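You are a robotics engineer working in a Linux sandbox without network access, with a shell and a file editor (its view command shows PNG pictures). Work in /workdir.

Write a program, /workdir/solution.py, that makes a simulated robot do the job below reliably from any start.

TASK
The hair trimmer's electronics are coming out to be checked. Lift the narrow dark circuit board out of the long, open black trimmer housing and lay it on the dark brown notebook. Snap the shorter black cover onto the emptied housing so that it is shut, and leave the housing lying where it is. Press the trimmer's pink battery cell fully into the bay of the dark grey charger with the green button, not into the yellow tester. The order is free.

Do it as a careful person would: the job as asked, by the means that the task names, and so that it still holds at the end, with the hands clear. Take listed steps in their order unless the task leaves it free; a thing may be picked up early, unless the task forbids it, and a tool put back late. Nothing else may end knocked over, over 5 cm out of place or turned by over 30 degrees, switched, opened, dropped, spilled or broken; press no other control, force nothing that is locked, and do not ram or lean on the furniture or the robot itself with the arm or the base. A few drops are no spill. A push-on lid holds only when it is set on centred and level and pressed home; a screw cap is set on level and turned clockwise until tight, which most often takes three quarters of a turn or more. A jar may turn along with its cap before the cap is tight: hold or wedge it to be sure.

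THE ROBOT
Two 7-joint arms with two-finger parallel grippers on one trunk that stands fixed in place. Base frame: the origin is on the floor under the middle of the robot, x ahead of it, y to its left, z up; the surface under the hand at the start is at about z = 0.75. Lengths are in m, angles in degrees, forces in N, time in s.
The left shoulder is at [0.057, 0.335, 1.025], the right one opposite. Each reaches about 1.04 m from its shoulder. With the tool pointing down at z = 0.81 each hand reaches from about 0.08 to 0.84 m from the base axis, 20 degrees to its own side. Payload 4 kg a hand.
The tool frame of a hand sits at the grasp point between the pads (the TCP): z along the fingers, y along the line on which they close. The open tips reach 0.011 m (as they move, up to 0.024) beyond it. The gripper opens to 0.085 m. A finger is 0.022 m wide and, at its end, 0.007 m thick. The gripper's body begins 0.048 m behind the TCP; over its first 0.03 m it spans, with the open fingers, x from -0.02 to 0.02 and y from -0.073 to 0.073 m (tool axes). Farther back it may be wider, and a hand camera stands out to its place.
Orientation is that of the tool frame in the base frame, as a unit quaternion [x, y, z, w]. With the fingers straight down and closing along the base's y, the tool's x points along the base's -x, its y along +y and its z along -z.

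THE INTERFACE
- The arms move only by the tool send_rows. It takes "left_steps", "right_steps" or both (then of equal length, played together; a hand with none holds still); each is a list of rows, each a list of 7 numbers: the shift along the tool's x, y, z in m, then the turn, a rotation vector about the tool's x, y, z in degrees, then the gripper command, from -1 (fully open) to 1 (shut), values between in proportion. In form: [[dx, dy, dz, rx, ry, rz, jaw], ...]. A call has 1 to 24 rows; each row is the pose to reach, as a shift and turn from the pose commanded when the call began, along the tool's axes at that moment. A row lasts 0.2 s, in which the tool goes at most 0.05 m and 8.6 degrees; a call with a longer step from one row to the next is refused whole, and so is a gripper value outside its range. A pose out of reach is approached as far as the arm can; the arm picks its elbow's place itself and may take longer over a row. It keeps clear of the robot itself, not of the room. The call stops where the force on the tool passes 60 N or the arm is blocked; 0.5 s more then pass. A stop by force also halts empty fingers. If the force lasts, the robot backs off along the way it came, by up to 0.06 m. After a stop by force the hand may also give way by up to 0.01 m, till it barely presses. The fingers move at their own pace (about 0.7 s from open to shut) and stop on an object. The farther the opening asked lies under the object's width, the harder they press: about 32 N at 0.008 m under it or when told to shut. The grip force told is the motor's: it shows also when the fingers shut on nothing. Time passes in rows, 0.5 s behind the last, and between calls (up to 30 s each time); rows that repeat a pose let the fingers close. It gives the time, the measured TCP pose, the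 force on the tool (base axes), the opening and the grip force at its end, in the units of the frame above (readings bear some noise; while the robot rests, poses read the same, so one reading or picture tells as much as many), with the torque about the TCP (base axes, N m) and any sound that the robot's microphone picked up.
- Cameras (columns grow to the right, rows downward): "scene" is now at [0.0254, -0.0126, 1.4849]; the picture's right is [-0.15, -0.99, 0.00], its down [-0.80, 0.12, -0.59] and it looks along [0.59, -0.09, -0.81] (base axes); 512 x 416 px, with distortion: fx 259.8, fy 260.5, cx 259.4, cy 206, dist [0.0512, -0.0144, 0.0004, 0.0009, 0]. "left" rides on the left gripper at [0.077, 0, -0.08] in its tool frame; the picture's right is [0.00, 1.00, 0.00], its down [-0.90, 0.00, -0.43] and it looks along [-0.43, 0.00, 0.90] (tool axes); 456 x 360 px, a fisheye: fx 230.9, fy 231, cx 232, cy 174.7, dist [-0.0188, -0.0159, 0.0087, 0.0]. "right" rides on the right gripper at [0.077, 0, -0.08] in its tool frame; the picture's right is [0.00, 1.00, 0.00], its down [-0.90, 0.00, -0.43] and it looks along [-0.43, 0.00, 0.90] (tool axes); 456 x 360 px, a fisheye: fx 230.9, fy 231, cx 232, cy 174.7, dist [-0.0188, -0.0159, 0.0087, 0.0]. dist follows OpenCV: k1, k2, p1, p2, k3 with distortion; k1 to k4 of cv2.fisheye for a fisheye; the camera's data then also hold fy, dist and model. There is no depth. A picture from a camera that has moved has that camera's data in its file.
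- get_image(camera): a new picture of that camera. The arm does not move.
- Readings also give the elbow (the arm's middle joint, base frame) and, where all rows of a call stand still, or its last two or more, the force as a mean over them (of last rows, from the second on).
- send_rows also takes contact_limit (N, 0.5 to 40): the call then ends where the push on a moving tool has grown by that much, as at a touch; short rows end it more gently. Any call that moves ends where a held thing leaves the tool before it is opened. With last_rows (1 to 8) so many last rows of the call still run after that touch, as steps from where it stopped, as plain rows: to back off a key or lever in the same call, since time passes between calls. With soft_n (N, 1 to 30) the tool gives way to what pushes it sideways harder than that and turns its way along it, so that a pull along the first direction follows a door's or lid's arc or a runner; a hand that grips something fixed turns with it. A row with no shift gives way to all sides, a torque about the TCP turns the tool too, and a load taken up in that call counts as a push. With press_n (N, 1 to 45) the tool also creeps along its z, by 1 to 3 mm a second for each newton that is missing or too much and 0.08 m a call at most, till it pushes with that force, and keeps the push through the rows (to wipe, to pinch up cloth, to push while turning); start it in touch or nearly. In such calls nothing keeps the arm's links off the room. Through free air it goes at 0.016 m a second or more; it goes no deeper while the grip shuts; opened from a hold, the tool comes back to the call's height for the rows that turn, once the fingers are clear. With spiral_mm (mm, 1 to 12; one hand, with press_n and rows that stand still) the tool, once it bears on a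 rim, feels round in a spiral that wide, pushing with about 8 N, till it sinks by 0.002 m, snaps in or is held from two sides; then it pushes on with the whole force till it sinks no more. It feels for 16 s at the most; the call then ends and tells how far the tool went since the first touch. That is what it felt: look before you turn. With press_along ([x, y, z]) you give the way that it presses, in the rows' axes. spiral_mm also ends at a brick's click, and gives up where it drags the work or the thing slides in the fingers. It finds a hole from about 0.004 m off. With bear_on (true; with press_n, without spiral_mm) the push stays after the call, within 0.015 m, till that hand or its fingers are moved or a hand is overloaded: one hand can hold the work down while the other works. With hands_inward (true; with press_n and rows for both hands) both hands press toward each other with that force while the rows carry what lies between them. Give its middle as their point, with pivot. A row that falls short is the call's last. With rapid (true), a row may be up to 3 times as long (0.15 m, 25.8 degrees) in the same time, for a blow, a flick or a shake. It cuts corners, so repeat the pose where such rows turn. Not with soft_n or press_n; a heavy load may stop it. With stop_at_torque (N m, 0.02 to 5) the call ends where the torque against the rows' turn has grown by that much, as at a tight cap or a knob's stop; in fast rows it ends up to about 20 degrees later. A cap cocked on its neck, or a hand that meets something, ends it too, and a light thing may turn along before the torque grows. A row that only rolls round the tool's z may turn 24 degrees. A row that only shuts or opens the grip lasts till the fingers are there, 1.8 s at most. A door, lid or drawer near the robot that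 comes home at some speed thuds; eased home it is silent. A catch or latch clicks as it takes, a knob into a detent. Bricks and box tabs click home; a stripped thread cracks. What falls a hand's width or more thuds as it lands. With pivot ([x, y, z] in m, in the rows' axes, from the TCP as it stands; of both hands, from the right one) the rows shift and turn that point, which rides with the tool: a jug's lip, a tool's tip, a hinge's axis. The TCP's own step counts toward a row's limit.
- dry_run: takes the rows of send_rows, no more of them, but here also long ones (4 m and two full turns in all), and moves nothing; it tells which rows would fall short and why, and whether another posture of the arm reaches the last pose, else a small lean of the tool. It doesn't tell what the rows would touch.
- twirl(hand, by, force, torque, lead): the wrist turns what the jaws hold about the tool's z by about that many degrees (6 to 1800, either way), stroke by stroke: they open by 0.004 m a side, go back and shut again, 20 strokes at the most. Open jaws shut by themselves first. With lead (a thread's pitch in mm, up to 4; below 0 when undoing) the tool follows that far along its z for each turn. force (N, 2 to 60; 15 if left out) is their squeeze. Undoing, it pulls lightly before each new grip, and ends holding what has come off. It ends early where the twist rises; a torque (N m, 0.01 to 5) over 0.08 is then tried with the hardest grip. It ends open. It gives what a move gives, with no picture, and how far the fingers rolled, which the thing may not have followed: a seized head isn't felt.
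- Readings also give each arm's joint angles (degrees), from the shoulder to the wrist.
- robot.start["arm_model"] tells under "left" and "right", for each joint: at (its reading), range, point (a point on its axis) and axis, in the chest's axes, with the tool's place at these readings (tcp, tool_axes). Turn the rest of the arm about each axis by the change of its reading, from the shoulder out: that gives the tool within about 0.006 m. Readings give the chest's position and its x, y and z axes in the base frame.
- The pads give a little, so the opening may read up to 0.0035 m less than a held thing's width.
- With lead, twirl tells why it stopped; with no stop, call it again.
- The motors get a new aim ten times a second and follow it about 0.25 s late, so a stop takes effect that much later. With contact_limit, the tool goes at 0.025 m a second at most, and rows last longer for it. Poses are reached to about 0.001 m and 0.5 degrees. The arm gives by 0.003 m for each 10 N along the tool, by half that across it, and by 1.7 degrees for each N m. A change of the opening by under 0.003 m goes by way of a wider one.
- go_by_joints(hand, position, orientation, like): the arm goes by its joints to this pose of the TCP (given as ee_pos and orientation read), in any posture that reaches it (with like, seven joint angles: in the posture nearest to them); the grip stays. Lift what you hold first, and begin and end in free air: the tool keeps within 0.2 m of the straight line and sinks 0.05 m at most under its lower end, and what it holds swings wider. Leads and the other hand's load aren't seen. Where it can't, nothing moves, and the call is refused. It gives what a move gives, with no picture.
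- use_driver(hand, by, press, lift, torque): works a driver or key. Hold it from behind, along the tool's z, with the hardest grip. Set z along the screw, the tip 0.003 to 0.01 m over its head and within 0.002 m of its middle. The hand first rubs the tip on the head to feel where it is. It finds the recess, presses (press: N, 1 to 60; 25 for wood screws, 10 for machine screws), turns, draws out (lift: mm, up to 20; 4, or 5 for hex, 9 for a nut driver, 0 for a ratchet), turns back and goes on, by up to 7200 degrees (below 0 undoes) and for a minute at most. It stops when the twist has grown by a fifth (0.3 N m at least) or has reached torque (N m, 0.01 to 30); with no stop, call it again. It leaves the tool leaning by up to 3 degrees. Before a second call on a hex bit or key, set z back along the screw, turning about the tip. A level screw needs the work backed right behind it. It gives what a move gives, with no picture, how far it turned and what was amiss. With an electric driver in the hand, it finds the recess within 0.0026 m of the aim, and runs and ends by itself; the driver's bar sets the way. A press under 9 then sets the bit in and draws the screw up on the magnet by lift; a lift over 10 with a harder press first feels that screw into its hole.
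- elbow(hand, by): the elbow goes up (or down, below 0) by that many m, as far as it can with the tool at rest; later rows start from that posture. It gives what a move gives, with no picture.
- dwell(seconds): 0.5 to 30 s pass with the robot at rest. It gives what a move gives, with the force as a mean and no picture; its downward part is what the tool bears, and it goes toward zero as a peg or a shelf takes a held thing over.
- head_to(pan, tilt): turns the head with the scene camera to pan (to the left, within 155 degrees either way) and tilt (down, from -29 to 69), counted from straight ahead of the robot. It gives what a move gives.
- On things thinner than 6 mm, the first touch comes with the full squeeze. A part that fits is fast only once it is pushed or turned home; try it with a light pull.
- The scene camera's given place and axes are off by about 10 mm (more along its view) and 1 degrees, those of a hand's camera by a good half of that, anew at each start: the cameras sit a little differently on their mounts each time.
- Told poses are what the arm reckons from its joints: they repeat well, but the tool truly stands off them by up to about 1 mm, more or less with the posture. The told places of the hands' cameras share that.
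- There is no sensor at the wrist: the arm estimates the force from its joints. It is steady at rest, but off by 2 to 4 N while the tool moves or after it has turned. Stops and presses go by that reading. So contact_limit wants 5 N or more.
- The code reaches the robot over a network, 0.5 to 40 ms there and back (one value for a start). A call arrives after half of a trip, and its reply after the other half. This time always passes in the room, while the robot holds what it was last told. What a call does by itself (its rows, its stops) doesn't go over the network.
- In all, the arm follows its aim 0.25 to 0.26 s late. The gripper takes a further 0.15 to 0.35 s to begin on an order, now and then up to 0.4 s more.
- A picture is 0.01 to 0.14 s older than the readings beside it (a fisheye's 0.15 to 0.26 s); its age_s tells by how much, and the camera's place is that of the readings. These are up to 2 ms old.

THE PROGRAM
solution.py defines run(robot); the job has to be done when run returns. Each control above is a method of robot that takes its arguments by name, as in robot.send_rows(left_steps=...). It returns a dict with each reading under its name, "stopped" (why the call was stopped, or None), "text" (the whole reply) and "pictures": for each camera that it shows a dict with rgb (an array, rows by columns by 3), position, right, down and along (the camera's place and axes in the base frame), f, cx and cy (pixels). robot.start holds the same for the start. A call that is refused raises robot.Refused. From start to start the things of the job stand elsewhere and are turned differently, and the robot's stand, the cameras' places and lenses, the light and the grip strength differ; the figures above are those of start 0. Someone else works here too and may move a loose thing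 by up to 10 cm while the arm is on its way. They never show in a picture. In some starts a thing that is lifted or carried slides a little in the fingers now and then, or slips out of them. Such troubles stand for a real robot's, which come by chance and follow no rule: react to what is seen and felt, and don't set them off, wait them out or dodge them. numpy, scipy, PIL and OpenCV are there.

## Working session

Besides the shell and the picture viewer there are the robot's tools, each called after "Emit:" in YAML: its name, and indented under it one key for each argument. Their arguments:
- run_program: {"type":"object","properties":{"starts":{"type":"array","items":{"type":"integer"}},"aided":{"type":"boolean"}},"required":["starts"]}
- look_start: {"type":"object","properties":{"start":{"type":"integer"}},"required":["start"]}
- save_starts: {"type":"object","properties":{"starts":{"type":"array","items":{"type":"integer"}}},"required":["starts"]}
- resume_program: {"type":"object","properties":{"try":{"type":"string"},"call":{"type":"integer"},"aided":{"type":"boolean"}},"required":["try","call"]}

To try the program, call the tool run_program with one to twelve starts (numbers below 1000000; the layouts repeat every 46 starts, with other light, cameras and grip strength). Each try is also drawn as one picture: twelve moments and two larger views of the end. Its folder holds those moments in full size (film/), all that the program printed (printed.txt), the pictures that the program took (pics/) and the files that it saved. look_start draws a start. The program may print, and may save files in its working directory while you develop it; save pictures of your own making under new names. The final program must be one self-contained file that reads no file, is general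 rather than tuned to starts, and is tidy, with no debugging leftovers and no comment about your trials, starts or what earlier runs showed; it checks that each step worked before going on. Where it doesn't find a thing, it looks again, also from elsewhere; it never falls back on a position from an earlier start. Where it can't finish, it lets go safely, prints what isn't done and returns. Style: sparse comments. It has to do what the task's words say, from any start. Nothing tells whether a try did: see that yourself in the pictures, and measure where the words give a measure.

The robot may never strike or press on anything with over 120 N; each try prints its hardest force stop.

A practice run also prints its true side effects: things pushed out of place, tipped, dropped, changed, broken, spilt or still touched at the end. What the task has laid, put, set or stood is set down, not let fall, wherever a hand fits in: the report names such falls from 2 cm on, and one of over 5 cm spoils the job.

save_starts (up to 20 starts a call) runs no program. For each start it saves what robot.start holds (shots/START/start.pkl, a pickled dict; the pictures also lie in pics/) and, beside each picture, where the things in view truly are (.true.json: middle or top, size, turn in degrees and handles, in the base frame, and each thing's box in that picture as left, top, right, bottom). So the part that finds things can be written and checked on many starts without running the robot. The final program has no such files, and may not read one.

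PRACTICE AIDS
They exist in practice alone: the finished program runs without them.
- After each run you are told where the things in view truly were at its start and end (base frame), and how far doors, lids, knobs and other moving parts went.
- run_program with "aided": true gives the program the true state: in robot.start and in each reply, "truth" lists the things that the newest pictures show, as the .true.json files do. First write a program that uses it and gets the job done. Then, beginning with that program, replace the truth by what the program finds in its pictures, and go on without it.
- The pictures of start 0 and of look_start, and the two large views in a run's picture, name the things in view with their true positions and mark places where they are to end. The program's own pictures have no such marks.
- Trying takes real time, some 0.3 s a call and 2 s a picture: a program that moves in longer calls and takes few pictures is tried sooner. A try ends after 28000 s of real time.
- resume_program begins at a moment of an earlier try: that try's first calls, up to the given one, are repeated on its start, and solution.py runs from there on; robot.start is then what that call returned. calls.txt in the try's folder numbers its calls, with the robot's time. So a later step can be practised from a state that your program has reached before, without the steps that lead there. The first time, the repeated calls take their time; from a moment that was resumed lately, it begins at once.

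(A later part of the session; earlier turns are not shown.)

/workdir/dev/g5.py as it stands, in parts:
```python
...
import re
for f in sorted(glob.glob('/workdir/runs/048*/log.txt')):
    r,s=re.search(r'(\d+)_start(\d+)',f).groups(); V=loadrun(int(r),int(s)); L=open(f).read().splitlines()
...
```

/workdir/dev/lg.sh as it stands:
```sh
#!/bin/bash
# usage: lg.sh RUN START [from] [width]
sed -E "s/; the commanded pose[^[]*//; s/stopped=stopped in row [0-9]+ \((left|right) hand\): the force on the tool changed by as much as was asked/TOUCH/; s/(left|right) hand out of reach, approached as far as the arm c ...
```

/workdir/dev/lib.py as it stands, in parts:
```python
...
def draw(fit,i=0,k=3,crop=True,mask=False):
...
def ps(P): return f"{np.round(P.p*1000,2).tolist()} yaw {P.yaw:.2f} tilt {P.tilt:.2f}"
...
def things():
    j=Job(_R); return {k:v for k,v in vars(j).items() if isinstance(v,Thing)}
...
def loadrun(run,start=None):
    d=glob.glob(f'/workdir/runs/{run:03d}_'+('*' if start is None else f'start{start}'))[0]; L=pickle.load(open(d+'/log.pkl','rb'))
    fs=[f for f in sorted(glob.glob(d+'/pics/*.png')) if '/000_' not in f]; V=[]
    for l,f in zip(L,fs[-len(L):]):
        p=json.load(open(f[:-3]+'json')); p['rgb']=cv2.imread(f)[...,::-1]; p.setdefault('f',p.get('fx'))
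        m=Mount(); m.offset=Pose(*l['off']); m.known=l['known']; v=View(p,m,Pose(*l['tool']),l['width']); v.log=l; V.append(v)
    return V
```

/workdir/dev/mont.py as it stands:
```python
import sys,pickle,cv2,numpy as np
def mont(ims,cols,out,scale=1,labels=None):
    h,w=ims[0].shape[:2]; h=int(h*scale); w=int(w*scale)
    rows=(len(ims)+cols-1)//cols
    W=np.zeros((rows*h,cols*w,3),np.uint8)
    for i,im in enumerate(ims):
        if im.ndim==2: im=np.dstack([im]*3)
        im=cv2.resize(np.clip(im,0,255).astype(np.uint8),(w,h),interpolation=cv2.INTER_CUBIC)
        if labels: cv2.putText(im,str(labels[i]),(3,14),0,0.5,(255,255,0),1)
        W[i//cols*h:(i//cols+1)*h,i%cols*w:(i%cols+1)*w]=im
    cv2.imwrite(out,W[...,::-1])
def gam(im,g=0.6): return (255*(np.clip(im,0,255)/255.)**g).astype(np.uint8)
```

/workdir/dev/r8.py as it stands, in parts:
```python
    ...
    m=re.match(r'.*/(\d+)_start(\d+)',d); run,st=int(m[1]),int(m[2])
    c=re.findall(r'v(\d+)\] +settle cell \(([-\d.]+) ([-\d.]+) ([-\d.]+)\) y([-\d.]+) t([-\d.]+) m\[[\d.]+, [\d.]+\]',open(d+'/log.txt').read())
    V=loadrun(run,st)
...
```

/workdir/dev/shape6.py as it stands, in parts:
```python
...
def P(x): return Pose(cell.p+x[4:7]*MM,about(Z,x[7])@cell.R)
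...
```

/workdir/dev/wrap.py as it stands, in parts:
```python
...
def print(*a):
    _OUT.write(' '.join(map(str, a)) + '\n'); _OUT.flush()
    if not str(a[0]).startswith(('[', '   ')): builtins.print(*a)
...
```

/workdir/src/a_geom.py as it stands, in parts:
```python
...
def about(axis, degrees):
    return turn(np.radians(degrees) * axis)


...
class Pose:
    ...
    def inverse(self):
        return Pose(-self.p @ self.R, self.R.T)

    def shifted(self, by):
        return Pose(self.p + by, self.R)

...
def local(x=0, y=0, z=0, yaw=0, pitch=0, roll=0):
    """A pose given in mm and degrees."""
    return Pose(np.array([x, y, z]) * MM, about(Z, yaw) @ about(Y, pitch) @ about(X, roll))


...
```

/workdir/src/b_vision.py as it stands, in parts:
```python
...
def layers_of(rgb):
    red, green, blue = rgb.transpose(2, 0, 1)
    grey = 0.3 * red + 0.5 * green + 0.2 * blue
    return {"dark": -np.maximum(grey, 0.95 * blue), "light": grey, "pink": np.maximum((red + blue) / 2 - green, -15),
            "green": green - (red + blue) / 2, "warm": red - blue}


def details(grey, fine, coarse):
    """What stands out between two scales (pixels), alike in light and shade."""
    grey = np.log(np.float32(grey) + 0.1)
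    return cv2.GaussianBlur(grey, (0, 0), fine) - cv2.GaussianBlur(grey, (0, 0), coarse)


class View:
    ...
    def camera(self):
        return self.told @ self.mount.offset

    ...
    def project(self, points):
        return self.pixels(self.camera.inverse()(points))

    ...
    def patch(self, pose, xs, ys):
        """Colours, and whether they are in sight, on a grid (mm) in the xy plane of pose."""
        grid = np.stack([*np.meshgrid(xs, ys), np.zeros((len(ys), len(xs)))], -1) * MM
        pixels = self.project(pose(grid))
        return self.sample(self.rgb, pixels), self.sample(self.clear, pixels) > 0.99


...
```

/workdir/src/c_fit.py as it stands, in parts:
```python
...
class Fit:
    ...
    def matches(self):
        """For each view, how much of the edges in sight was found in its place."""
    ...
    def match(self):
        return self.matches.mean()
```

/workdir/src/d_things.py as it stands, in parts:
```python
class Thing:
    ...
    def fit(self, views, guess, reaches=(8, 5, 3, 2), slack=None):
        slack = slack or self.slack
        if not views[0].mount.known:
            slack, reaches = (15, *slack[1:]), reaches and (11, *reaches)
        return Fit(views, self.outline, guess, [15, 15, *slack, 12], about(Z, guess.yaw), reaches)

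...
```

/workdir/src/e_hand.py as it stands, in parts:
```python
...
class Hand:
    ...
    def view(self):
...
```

View /workdir/dev/a.png

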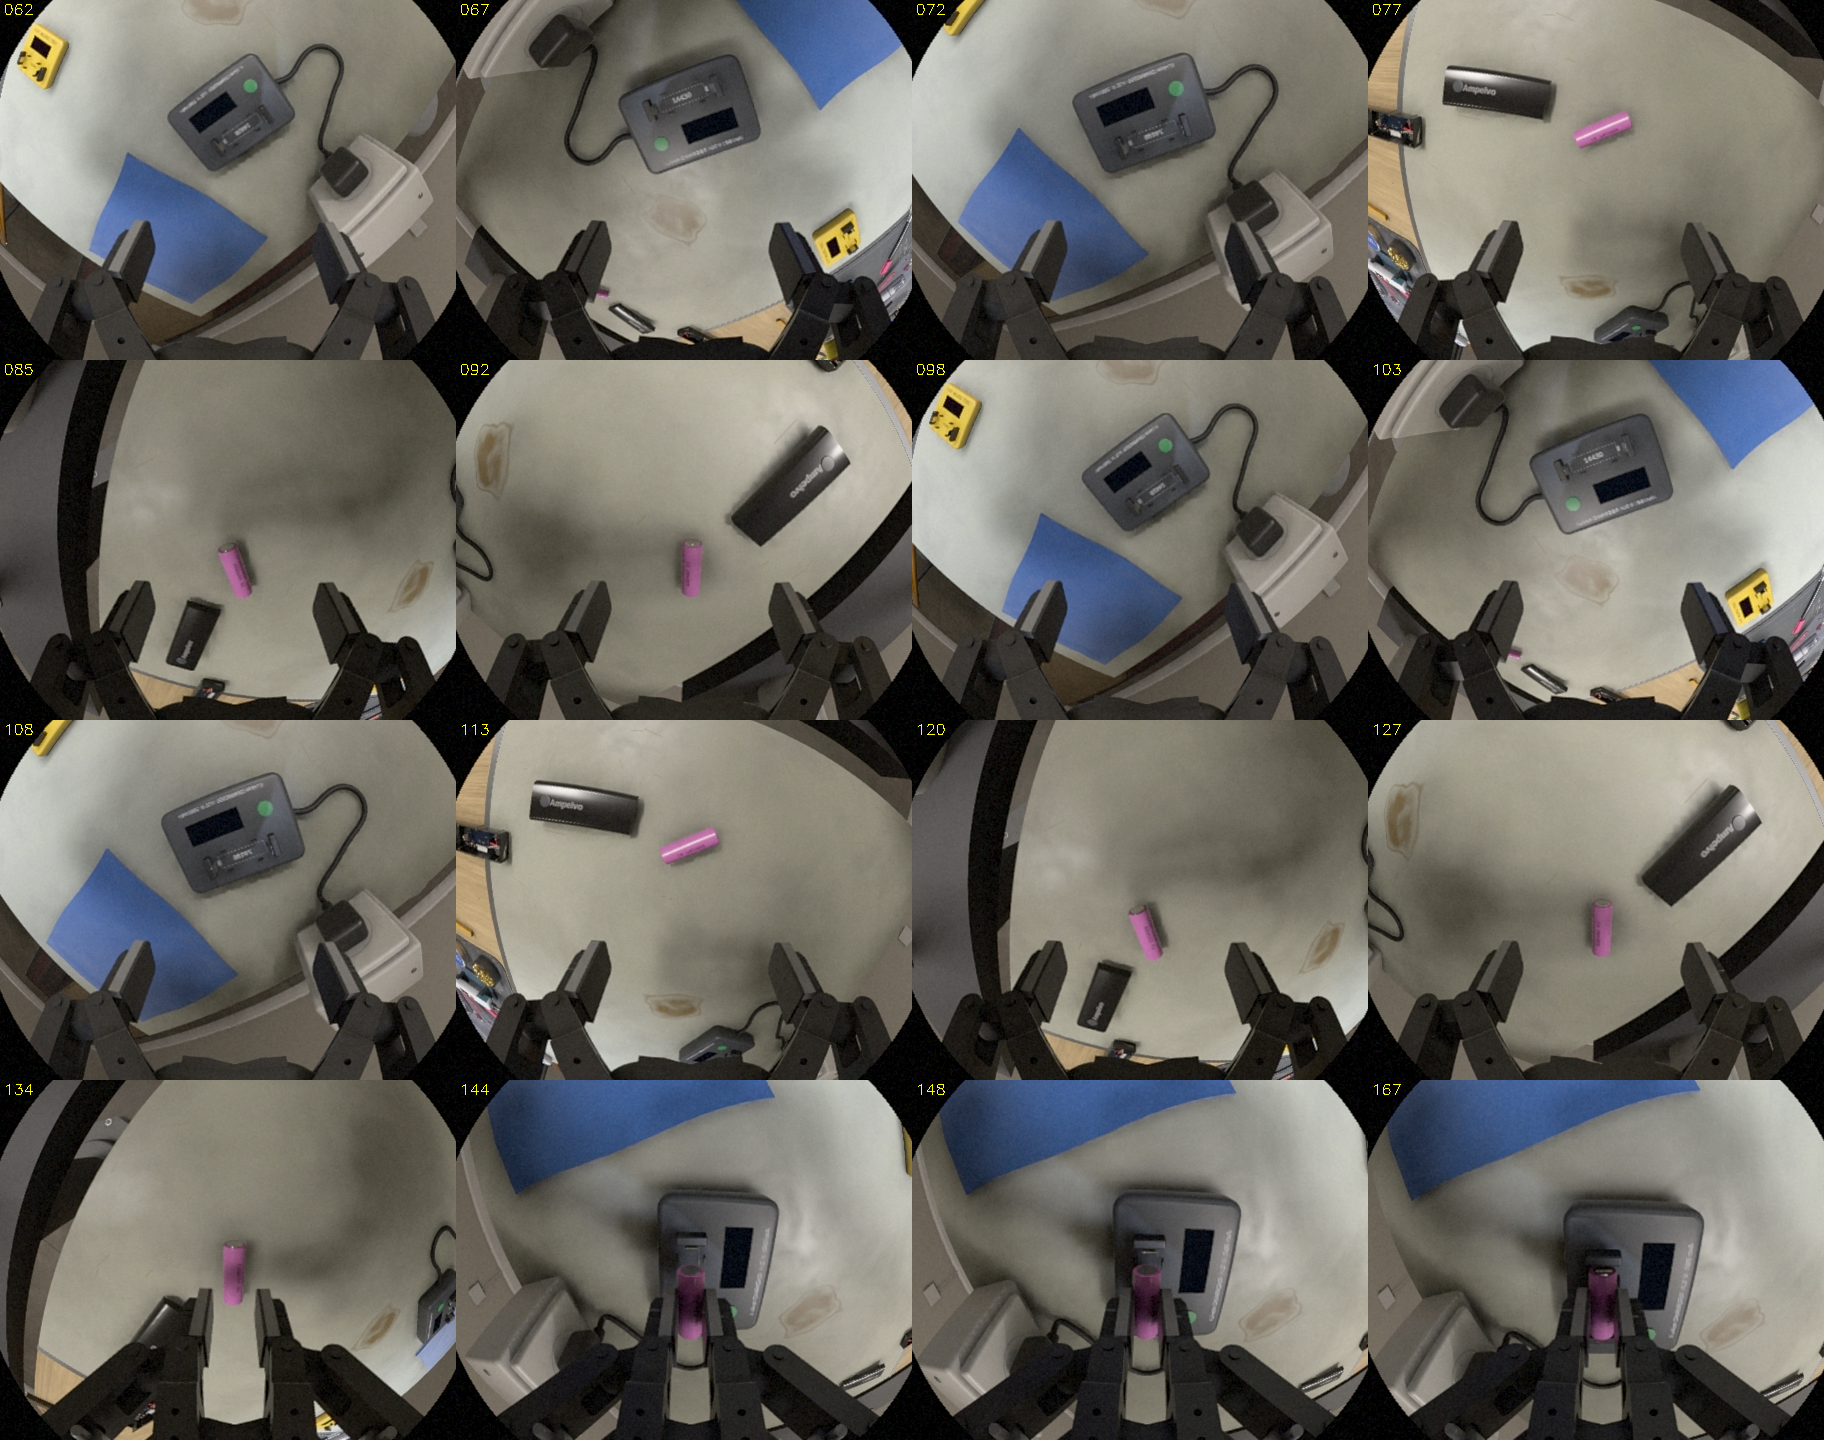

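```bash
cd /workdir/dev && cat wrap.py | head -90; cat > tplus.py <<'EOF'
from lib import *
import re,os
from multiprocessing import Pool
def face(view,pose):
    end=np.sign(pose.inverse()(view.camera.p)[0])
    f=view.patch(pose@local(end*21.4,pitch=90),np.linspace(-1.5,2.5,9),np.linspace(-3,3,13))[0]
    return end,details(f[...,1]/view.brightness,1.2,3).std()
def one(d):
    run=int(os.path.basename(d)[:3]); start=int(d.split('start')[1])
    rows=[l for l in open(d+'/log.txt') if 'settle cell' in l]
    if not rows: return
    m=re.match(r'\[\d+ v(\d+)\]\s+settle cell \(([-\d.]+) ([-\d.]+) ([-\d.]+)\) y([-\d.]+) t[\d.]+ m\[[\d.]+, [\d.]+\]',rows[0])
    if not m: return
    try: V=loadrun(run,start)
    except Exception as e: return
    i=int(m[1]); P=Pose(np.array([float(m[k]) for k in (2,3,4)])/1000,about(Z,float(m[5])))
    if P.p[2]>0.77: return
    c=things()['cell']; vs=V[i-1:i+1]
    f=c.fit(vs,P,(3,2))
    if f.matches.min()<0.4: return
    a=dict(face(v,f.pose) for v in vs)
    b=dict(face(v,c.fit([v],f.pose,(4,3,2),(0.5,0.1,0.1)).pose) for v in vs)
    if len(a)<2: return
    return run,start,np.log(a[1]/a[-1]),np.log(b[1]/b[-1]),f.matches.round(2),np.abs(f.shifts).max()*1000
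ds=[d for d in sorted(glob.glob('/workdir/runs/0[3-6]*')) if os.path.exists(d+'/log.pkl')]
with Pool(8) as p: R=[r for r in p.map(one,ds) if r]
print(len(R))
R.sort(key=lambda r:min(abs(r[2]),abs(r[3]))*np.sign(r[2]*r[3]))
for r in R[:15]: print(r[0],r[1],'joint %.2f single %.2f'%r[2:4],r[4],'%.2f'%r[5])
print(np.percentile([abs(r[2]) for r in R],[0,5,25,50]),np.percentile([abs(r[3]) for r in R],[0,5,25,50]))
R.sort(key=lambda r:r[4].min())
for r in R[:8]: print(r[0],r[1],'joint %.2f single %.2f'%r[2:4],r[4],'%.2f'%r[5])
EOF
nproc; timeout 550 python tplus.py
```

```text
# ---- dev logging
import pickle, time as _time
LOG = []
def _ps(P): return f"({P.p[0]*1000:.1f} {P.p[1]*1000:.1f} {P.p[2]*1000:.1f}) y{P.yaw:.1f} t{P.tilt:.1f}"
def _rel(P): return f"({P.p[0]*1000:.1f} {P.p[1]*1000:.1f} {P.p[2]*1000:.1f}) r{np.degrees(turn_of(P.R)).round(1).tolist()}"
STATE = dict(calls=0, t=0)
def _hook(cls, name, after):
    f = getattr(cls, name)
    def g(self, *a, **k):
        try: r = f(self, *a, **k)
        except Trouble as e:
            if name != 'view': print(f"[{STATE['calls']} v{len(LOG)-1}] {name} FAILED {e}")
            raise
        m = after(self, r, *a, **k)
        if m: print(f"[{STATE['calls']} v{len(LOG)-1}] {m}")
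        return r
    setattr(cls, name, g)
def _read(self, r, reply):
    STATE['calls'] += 1; STATE['t'] = reply.get('time')
    j = STATE.get('j'+self.name, np.array([self.joints] * 2)); STATE['j'+self.name] = np.array([np.minimum(j[0], self.joints), np.maximum(j[1], self.joints)])
    odd = [l for l in reply['text'].splitlines() if 'heard' in l or 'reach' in l or 'itself' in l]
    if reply.get('stopped') or odd: return f"   {self.name} stopped={reply.get('stopped')} {[o[:150] for o in odd]} at {_ps(self.pose)} j {self.joints.round().tolist()}"
_hook(Hand, 'read', _read)
def _view(self, v):
    STATE['calls'] += 1
    LOG.append(dict(hand=self.name, tool=(v.tool.p, v.tool.R), width=v.opening, off=(self.mount.offset.p, self.mount.offset.R), known=self.mount.known, load=self.load.name if self.load else None))
    if self.load: return f"   grip {self.load.name} {_rel(Pose(self.grip.p, FINGERS_DOWN.R @ self.grip.R))} m{STATE.get('gm', 0):.2f} w{self.width}"
_hook(Hand, 'view', _view)
_hook(Job, 'confirm', lambda s, r, h, t, g, *a: g and f"confirm {t.name} {r} from {_ps(g)} -> {_ps(t.pose) if r else ''} {STATE.get('like')}")
def _sight(s, r, v): STATE['like'] = [round(float(l), 2) for l, p in r[:3]]
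_hook(Thing, 'sightings', _sight)
def _fit(s, r, *a, **k): STATE['fit'] = r; STATE['fits'] = STATE.get('fits', [])[-12:] + [r]
_hook(Thing, 'fit', _fit)
def _settled(s, r, *a):
    f = [f for f in STATE['fits'] if f.pose is s.pose][-1]
    return f"   settle {s.name} {_ps(s.pose)} m{f.matches.round(2).tolist()} sh{np.abs(f.shifts).max()*1000:.2f}"
_hook(Thing, 'settle', _settled)
_hook(Thing, 'still_there', lambda s, r, *a: None if r else f"still_there {s.name} NO {_ps(STATE['fit'].pose)} m{STATE['fit'].match:.2f}")
_hook(Fit, 'refine', lambda s, r, *a, **k: STATE.update(cal=s) if k.get('calibrate') else None)
_hook(Job, 'calibrate', lambda s, r, h: f"calibrate {h.name} {_rel(h.mount.offset)} housing {_ps(s.housing.pose)} m{STATE['cal'].matches.round(2).tolist()} sh{np.abs(STATE['cal'].shifts).max()*1000:.2f} sw{STATE['cal'].swell:.2f}")
_hook(Job, 'pick', lambda s, r, h, t, *a: f"pick {t.name} w{h.width} j {h.joints.round().tolist()}")
_hook(Hand, 'press', lambda s, r, *a, **k: f"press short {r:.1f} heard '{s.heard}' {STATE.pop('trace', '')}")
_hook(Hand, 'unwind', lambda s, r: f"unwind {s.name} {s.joints.tolist()}")
_hook(Hand, 'park', lambda s, r: f"   park {s.name} range {STATE.get('j'+s.name).round().tolist()}")
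_hook(Hand, 'lay_down', lambda s, r, g: f"lay_down goal {_ps(g)}")
def _send(s, r, path, touching=False, **k):
    if touching and len(path) == 2: STATE['trace'] = STATE.get('trace', '') + f" {s.pose.p[2]*1000:.1f}:{s.force[2]:.0f}"
_hook(Hand, 'send', _send)
_mg = Hand.measure_grip
def _mg2(self, view):
    _mg(self, view); STATE['gm'] = Fit([view], self.load.held_outline, self.pose @ self.grip, [1e-3] * 6, None, (2,)).match
Hand.measure_grip = _mg2
_mf = misfit
def misfit(thing, seat):
    r = _mf(thing, seat)
    if r[0] < 15: print(f"   misfit {thing.name} {r[0]:.1f} {r[1]:.1f} {_rel(seat.inverse() @ thing.pose)}")
    return r
import builtins
_OUT = open('log.txt', 'w')
def print(*a):
    _OUT.write(' '.join(map(str, a)) + '\n'); _OUT.flush()
    if not str(a[0]).startswith(('[', '   ')): builtins.print(*a)
_run = run
def run(robot):
    try: _run(robot)
    finally: pickle.dump(LOG, open('log.pkl', 'wb'))
2
95
58 1021 joint 0.26 single -0.64 [0.98 1.  ] 0.68
51 1025 joint -0.58 single 0.04 [1.   0.99] 0.62
47 1011 joint -0.05 single -0.74 [1. 1.] 0.25
37 266 joint 0.57 single 0.21 [0.94 1.  ] 0.39
35 138 joint -0.25 single -0.38 [1. 1.] 0.23
47 1012 joint -0.35 single -0.28 [1. 1.] 0.14
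36 259 joint -0.55 single -0.33 [0.79 0.82] 0.40
33 145 joint -0.65 single -0.41 [1. 1.] 0.40
41 57 joint -0.55 single -0.44 [1. 1.] 0.25
33 154 joint -0.69 single -0.47 [1. 1.] 0.28
33 147 joint -0.65 single -0.50 [1. 1.] 0.42
36 254 joint 0.58 single 0.52 [1.   0.99] 0.25
36 261 joint 0.80 single 0.53 [1.   0.99] 0.24
61 1041 joint -0.55 single -1.48 [0.47 0.96] 0.41
47 1013 joint -0.55 single -0.59 [1. 1.] 0.26
[0.04558476 0.54782135 0.87741345 1.19477963] [0.04441489 0.40229543 0.82103425 1.07907736]
61 1041 joint -0.55 single -1.48 [0.47 0.96] 0.41
36 259 joint -0.55 single -0.33 [0.79 0.82] 0.40
37 267 joint -1.50 single -1.08 [0.79 1.  ] 0.69
36 263 joint -1.74 single -1.59 [0.82 1.  ] 0.56
57 1032 joint -1.42 single -0.84 [0.85 0.94] 0.18
38 266 joint 1.59 single 1.05 [0.85 0.99] 0.35
36 256 joint 2.46 single 2.23 [0.88 1.  ] 0.36
37 272 joint 0.66 single 0.62 [0.9 1. ] 0.20
```

```bash
cd /workdir/dev && cat > tplus2.py <<'EOF'
from lib import *
import re,os
from multiprocessing import Pool
def one(d):
    run=int(os.path.basename(d)[:3]); start=int(d.split('start')[1])
    rows=[l for l in open(d+'/log.txt') if 'settle cell' in l]
    if not rows: return
    m=re.match(r'\[\d+ v(\d+)\]\s+settle cell \(([-\d.]+) ([-\d.]+) ([-\d.]+)\) y([-\d.]+) t[\d.]+ m\[[\d.]+, [\d.]+\]',rows[0])
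    if not m: return
    try: V=loadrun(run,start)
    except Exception as e: return
    i=int(m[1]); P=Pose(np.array([float(m[k]) for k in (2,3,4)])/1000,about(Z,float(m[5])))
    if P.p[2]>0.77: return
    c=things()['cell']; vs=V[i-1:i+1]
    f=c.fit(vs,P,(3,2))
    if f.matches.min()<0.4: return
    nxt=V[i+1:i+4]
    for v in vs+nxt: v.layers=None
    return run,start,f.pose,f.shifts,vs,nxt
ds=[d for d in sorted(glob.glob('/workdir/runs/0[3-6]*')) if os.path.exists(d+'/log.pkl')]
R=[]
for d in ds:
    r=one(d)
    if r:
        for v in r[4]+r[5]: v.rgb=v.rgb.astype(np.uint8); v.clear=v.clear.astype(np.uint8)
        R.append(r)
pickle.dump(R,open('plus.pkl','wb'))
EOF
timeout 570 python tplus2.py; cat > tplus3.py <<'EOF'
from lib import *
R=pickle.load(open('plus.pkl','rb'))
want=[(58,1021),(51,1025),(47,1011),(37,266),(35,138),(47,1012),(36,259),(33,145),(61,1041),(36,256),(36,263),(41,57)]
ims=[];names=[]
for r in R:
    if r[:2] not in want: continue
    for v in r[4]+r[5][:1]:
        at=v.project(r[2](np.array([[np.sign(r[2].inverse()(v.camera.p)[0])*0.0214,0,0]])))[0]
        im=cv2.getRectSubPix(v.rgb,(36,36),tuple(map(float,at)))
        ims.append(cv2.resize(gam(im/v.brightness*220,0.8),(200,200),interpolation=cv2.INTER_CUBIC)); names.append(f'{r[0]}:{r[1]} {np.sign(r[2].inverse()(v.camera.p)[0]):+.0f}')
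mont(ims,9,'a.png',1.0,names)
EOF
python tplus3.py
```

```text
(no output)
```

View /workdir/dev/a.png

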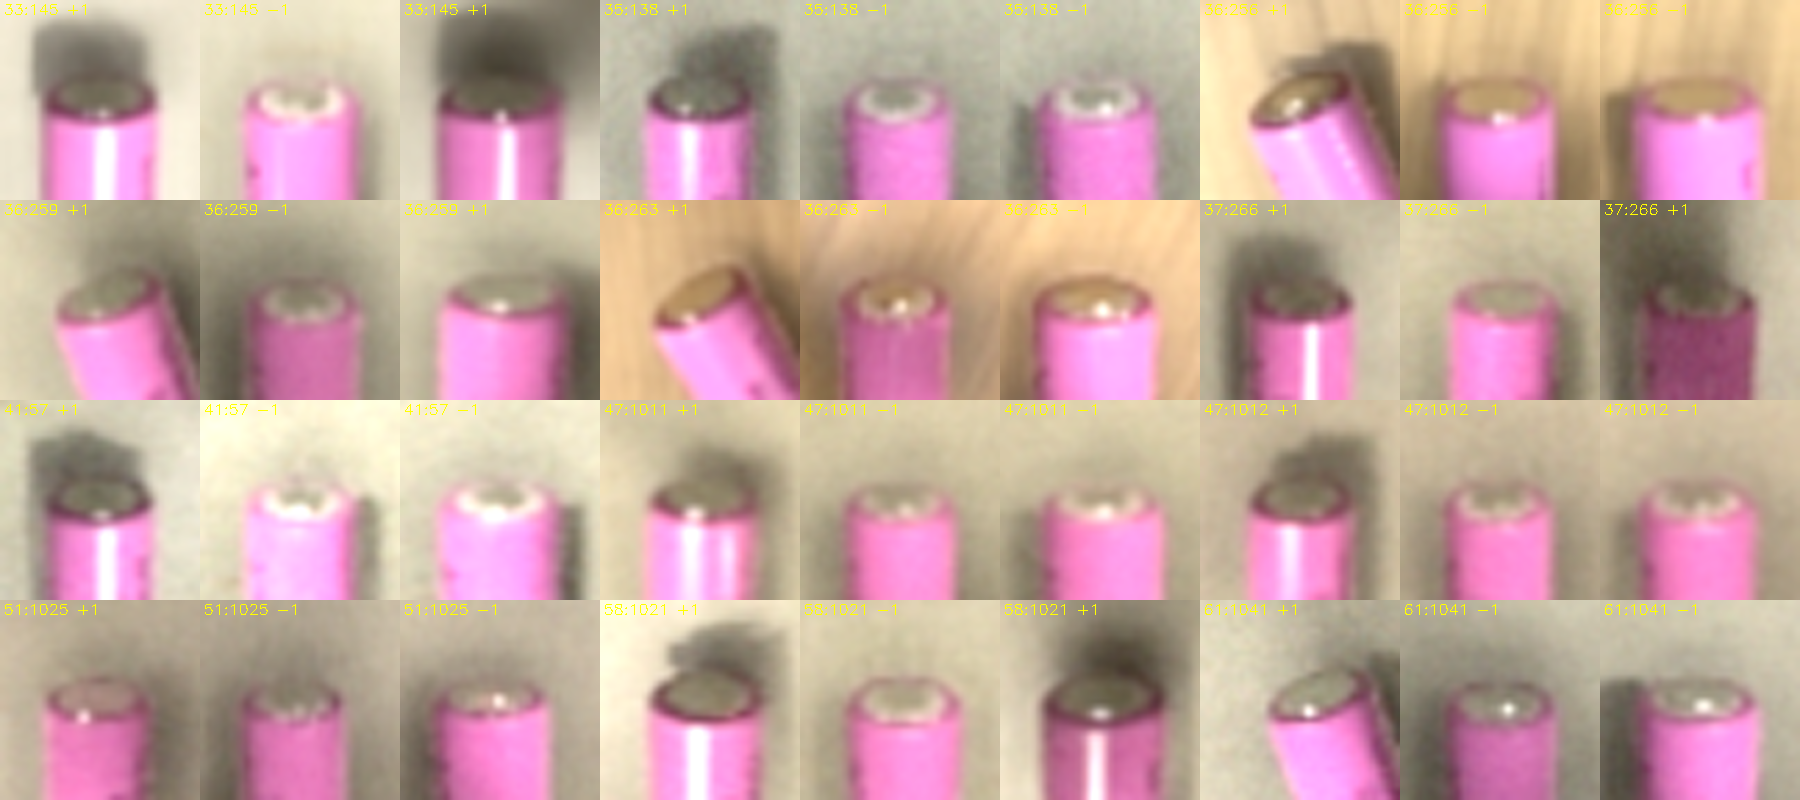

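```bash
cd /workdir/dev && cat > tplus4.py <<'EOF'
from lib import *
R=pickle.load(open('plus.pkl','rb'))
c=things()['cell']
D=[]
xs,ys=np.arange(-9,9.1,0.5),np.arange(-9,9.1,0.5)
for run,start,pose,shifts,vs,nxt in R:
    row={}
    for v,sh in zip(vs,shifts):
        v.rgb=v.rgb.astype(np.float32); v.clear=v.clear.astype(np.float32); v.layers=layers_of(v.rgb)
        end=np.sign(pose.inverse()(v.camera.p)[0])
        single=c.fit([v],pose,(4,3,2),(0.5,0.1,0.1)).pose
        row[end]=[v.patch(P@local(end*21.4,pitch=90),xs,ys)[0]/v.brightness for P in (pose,pose.shifted(sh),single)]
    if len(row)==2: D.append((run,start,row))
pickle.dump(D,open('plus2.pkl','wb'))
def old(f): return details(f[12:25,15:24,1],1.2,3).std()
ims=[];names=[]
for run,start,row in D:
    s=sum(np.log(old(row[1][k])/old(row[-1][k])) for k in range(3))
    a,b=(1,-1) if s>0 else (-1,1)
    ims.append(np.hstack([cv2.resize(gam(row[e][2].transpose(1,0,2)*200,0.8),(74,74),interpolation=cv2.INTER_CUBIC) for e in (a,b)])); names.append(f'{len(ims)-1}')
mont(ims,11,'a.png',1.1,names)
EOF
python tplus4.py
```

```text
(no output)
```

View /workdir/dev/a.png

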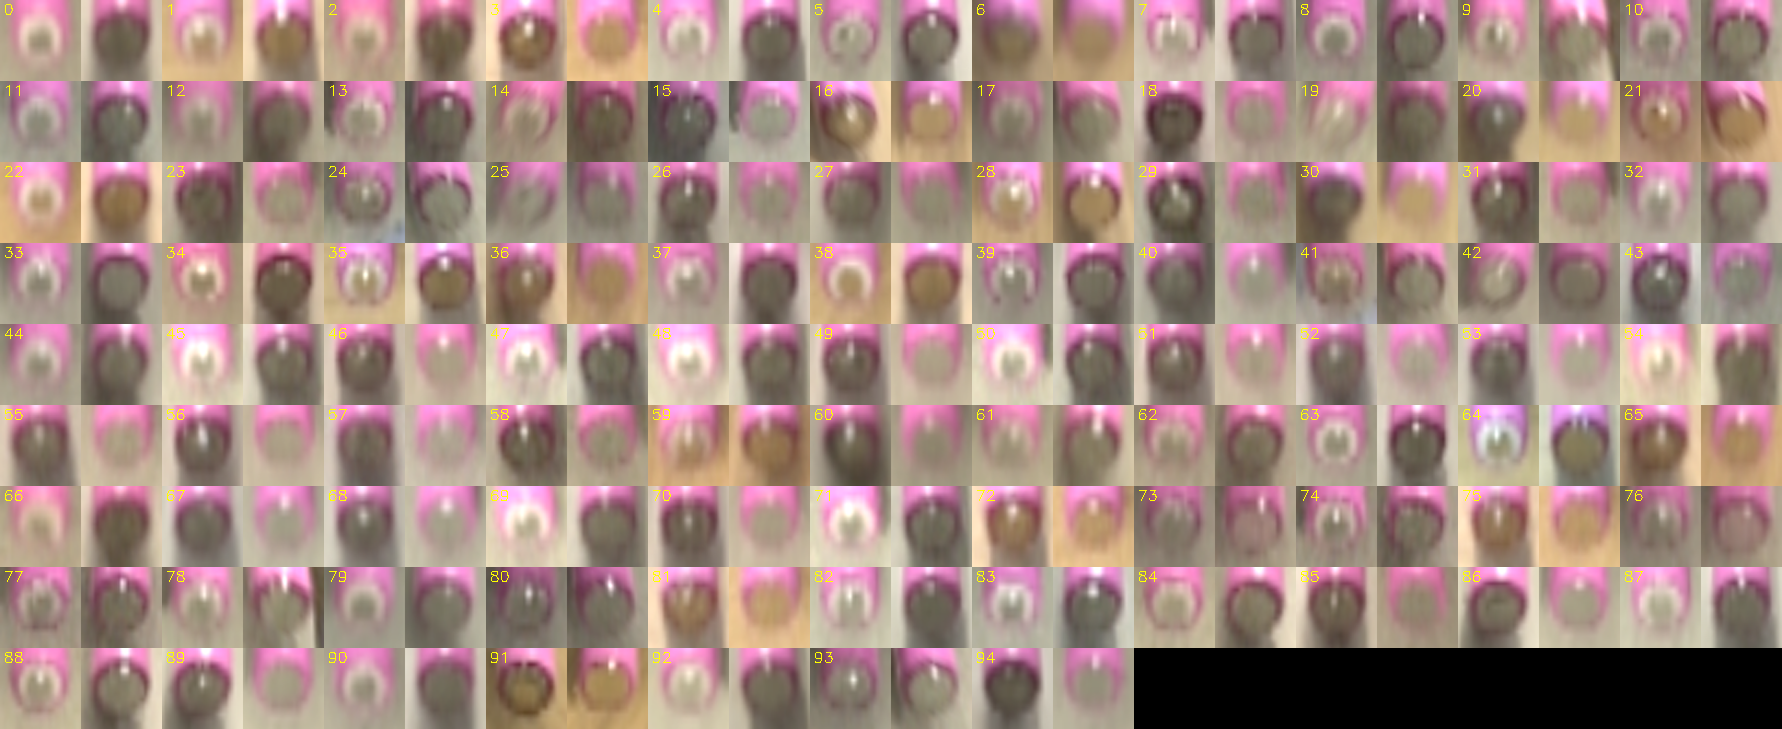

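```bash
cd /workdir/dev && cat > tplus5.py <<'EOF'
from lib import *
import itertools
D=pickle.load(open('plus2.pkl','rb'))
def old(f): return details(f[12:25,15:24,1],1.2,3).std()
lab=[1 if sum(np.log(old(r[1][k])/old(r[-1][k])) for k in range(3))>0 else -1 for _,_,r in D]
# f[y,x]: x index 18 = centre, +x = down
def ix(a): return int(round(18+2*a))
res=[]
for k in (0,1,2):
  for x0,x1 in ((-1.5,2.5),(-1,3),(-0.5,3),(0,3),(-1,2),(-2,2),(0,2),(-1,4),(0,4)):
    for w in (3,3.5,4):
      for name,fn in dict(det=lambda p:details(p[...,1],1.2,3).std(), det2=lambda p:details(p[...,1],0.8,2).std(),
                   row=lambda p:details(p[...,1],1.2,3).std(axis=0).mean(), rowmin=lambda p:details(p[...,1],1.2,3).std(axis=0).min(),
                   grey=lambda p:details(p.mean(axis=2),1.2,3).std(axis=0).mean(),
                   rawrow=lambda p:np.log(cv2.GaussianBlur(p.mean(axis=2),(0,0),1)+0.1).std(axis=0).mean(),
                   lin=lambda p:(lambda g:(cv2.GaussianBlur(g,(0,0),1.2)-cv2.GaussianBlur(g,(0,0),3)).std(axis=0).mean())(np.float32(p[...,1]))).items():
        m=np.array([l*np.log(fn(r[1][k][ix(-w):ix(w)+1,ix(x0):ix(x1)+1])/fn(r[-1][k][ix(-w):ix(w)+1,ix(x0):ix(x1)+1])) for l,(_,_,r) in zip(lab,D)])
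        res.append((m.mean()/m.std(),np.sort(m)[:4].round(2),np.argsort(m)[:3],k,x0,x1,w,name,np.median(m).round(2)))
res.sort(key=lambda r:-r[1][:3].mean()/r[-1])
for r in res[:15]: print('%.2f'%r[0],*r[1:])
print([r for r in res if r[3:8]==(0,-1.5,2.5,3,'det')])
EOF
python tplus5.py
```

```text
2.87 [0.14 0.44 0.48 0.5 ] [67 40 94] 2 -1.5 2.5 4 grey 1.29
2.58 [0.24 0.3  0.46 0.5 ] [73 23 62] 1 -1.5 2.5 3.5 det 1.22
2.63 [0.24 0.29 0.48 0.48] [73 23 17] 2 -1.5 2.5 3.5 det 1.24
2.67 [0.27 0.32 0.36 0.37] [73 61 11] 2 -1.5 2.5 3.5 det2 1.21
2.83 [0.2  0.35 0.45 0.47] [67 93 94] 1 -1.5 2.5 4 grey 1.28
2.84 [0.22 0.34 0.4  0.47] [67 61 94] 1 -2 2 4 grey 1.32
2.75 [0.18 0.33 0.42 0.46] [67 19 40] 2 -1 2 4 grey 1.29
2.90 [0.14 0.39 0.42 0.54] [67 61 94] 2 -2 2 4 grey 1.32
2.58 [0.24 0.27 0.33 0.39] [61 73 11] 1 -1.5 2.5 3.5 det2 1.18
2.54 [0.22 0.25 0.32 0.34] [61 23 73] 2 -1.5 2.5 4 det 1.12
2.47 [0.04 0.33 0.36 0.36] [73 23  2] 1 -1 3 3.5 det2 1.05
2.63 [0.11 0.34 0.46 0.53] [61 11 17] 2 -2 2 3.5 det 1.32
2.29 [0.24 0.28 0.34 0.37] [61 11 73] 2 -2 2 3 det 1.28
2.68 [0.14 0.26 0.36 0.39] [67 19 40] 2 -1 3 4 grey 1.15
2.71 [0.07 0.29 0.41 0.48] [73 23  2] 2 -1 2 3.5 det2 1.18
[(np.float32(2.1041384), array([-0.26,  0.05,  0.25,  0.35], dtype=float32), array([84, 61, 11]), 0, -1.5, 2.5, 3, 'det', np.float32(1.19))]
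```

```bash
cd /workdir/dev && cat > t1041b.py <<'EOF'
from lib import *
V=loadrun(61,1041); c=things()['cell']
P=Pose([.332,.2403,.757],about(Z,129.7))
ims=[]
for i in (13,14,15,16):
    f=c.fit([V[i]],P,(8,5,3,2),(0.01,0.1,0.1)); print(i,ps(f.pose),f.match.round(2), ps(V[i].tool), V[i].camera.p.round(3))
    ims.append(draw(f))
for vs in ([14,15],[14,15,16],[13,15],[15,16],[13,14]):
  for re in ((12,8,5,3,2),(3,2)):
    f=c.fit([V[i] for i in vs],Pose([.332,.2403,.759],P.R),re); print(vs,re,ps(f.pose),f.matches.round(2),(f.shifts*1000).round(2).tolist())
mont(ims,4,'a.png',1.0)
EOF
python t1041b.py; cd ..; dev/lg.sh 061 1041 1 | head -4; grep -n "cell" runs/061_start1041/printed.txt
```

```text
13 [331.36, 241.64, 757.0] yaw 129.87 tilt 0.01 1.0 [364.4, 249.6, 847.2] yaw 15.87 tilt 0.16 [0.29  0.229 0.926]
14 [333.58, 240.07, 757.0] yaw 129.74 tilt 0.01 0.79 [324.6, 258.2, 819.3] yaw -68.81 tilt 0.23 [0.296 0.33  0.898]
15 [330.34, 240.58, 757.0] yaw 129.97 tilt 0.03 0.96 [342.3, 227.2, 818.8] yaw 129.69 tilt 0.26 [0.393 0.169 0.897]
16 [331.24, 240.4, 757.0] yaw 129.70 tilt 0.02 0.84 [333.1, 240.8, 811.8] yaw 129.59 tilt 1.28 [0.385 0.183 0.89 ]
[14, 15] (12, 8, 5, 3, 2) [331.67, 239.97, 758.79] yaw 129.76 tilt 0.20 [0.46 0.97] [[0.55, 0.25, -0.05], [-0.55, -0.25, 0.05]]
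[14, 15] (3, 2) [331.54, 239.86, 758.83] yaw 129.80 tilt 0.17 [0.47 0.96] [[0.41, 0.13, -0.02], [-0.41, -0.13, 0.02]]
[14, 15, 16] (12, 8, 5, 3, 2) [331.67, 239.82, 758.67] yaw 129.76 tilt 0.28 [0.47 0.97 0.9 ] [[0.47, 0.25, -0.06], [-0.57, -0.13, 0.16], [0.1, -0.12, -0.11]]
[14, 15, 16] (3, 2) [331.63, 239.78, 758.69] yaw 129.79 tilt 0.24 [0.47 0.97 0.88] [[0.39, 0.16, -0.03], [-0.53, -0.08, 0.15], [0.14, -0.08, -0.12]]
[13, 15] (12, 8, 5, 3, 2) [330.88, 240.77, 758.48] yaw 129.90 tilt 0.29 [1.   0.93] [[0.06, 0.68, 0.28], [-0.06, -0.68, -0.28]]
[13, 15] (3, 2) [330.89, 240.77, 758.49] yaw 129.89 tilt 0.27 [1.   0.94] [[0.06, 0.68, 0.27], [-0.06, -0.68, -0.28]]
[15, 16] (12, 8, 5, 3, 2) [331.26, 239.91, 758.27] yaw 129.80 tilt 0.34 [0.97 0.88] [[-0.35, 0.03, 0.13], [0.35, -0.03, -0.14]]
[15, 16] (3, 2) [331.26, 239.9, 758.3] yaw 129.80 tilt 0.35 [0.97 0.88] [[-0.34, 0.02, 0.14], [0.34, -0.02, -0.15]]
[13, 14] (12, 8, 5, 3, 2) [331.9, 241.42, 759.07] yaw 129.74 tilt 0.06 [1.   0.78] [[-0.98, 0.01, -0.1], [0.98, -0.01, 0.1]]
[13, 14] (3, 2) [331.16, 241.26, 759.8] yaw 129.60 tilt 0.12 [1.   0.43] [[-0.4, 0.11, -0.15], [0.4, -0.11, 0.16]]
[7 v-1] unwind left [-4.9, 0.2, 4.6, 105.7, 0.2, 74.1, 146.2]
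[15 v1] confirm housing True from (369.4 2.2 750.4) y90.3 t0.0 -> (370.2 3.2 752.9) y89.9 t0.0 [0.99, 0.87, 0.65]
[41 v7] calibrate left (-1.1 -1.7 2.2) r[-0.3, 0.1, -1.0] housing (370.0 1.2 750.7) y91.4 t0.0 m[0.85, 0.76, 0.78, 0.95, 0.92, 0.87] sh0.62 sw-0.06
[52 v10] confirm charger True from (605.0 362.5 776.7) y-14.9 t0.5 -> (606.4 361.6 776.6) y-14.9 t0.8 [0.9, 0.53, 0.37]
```

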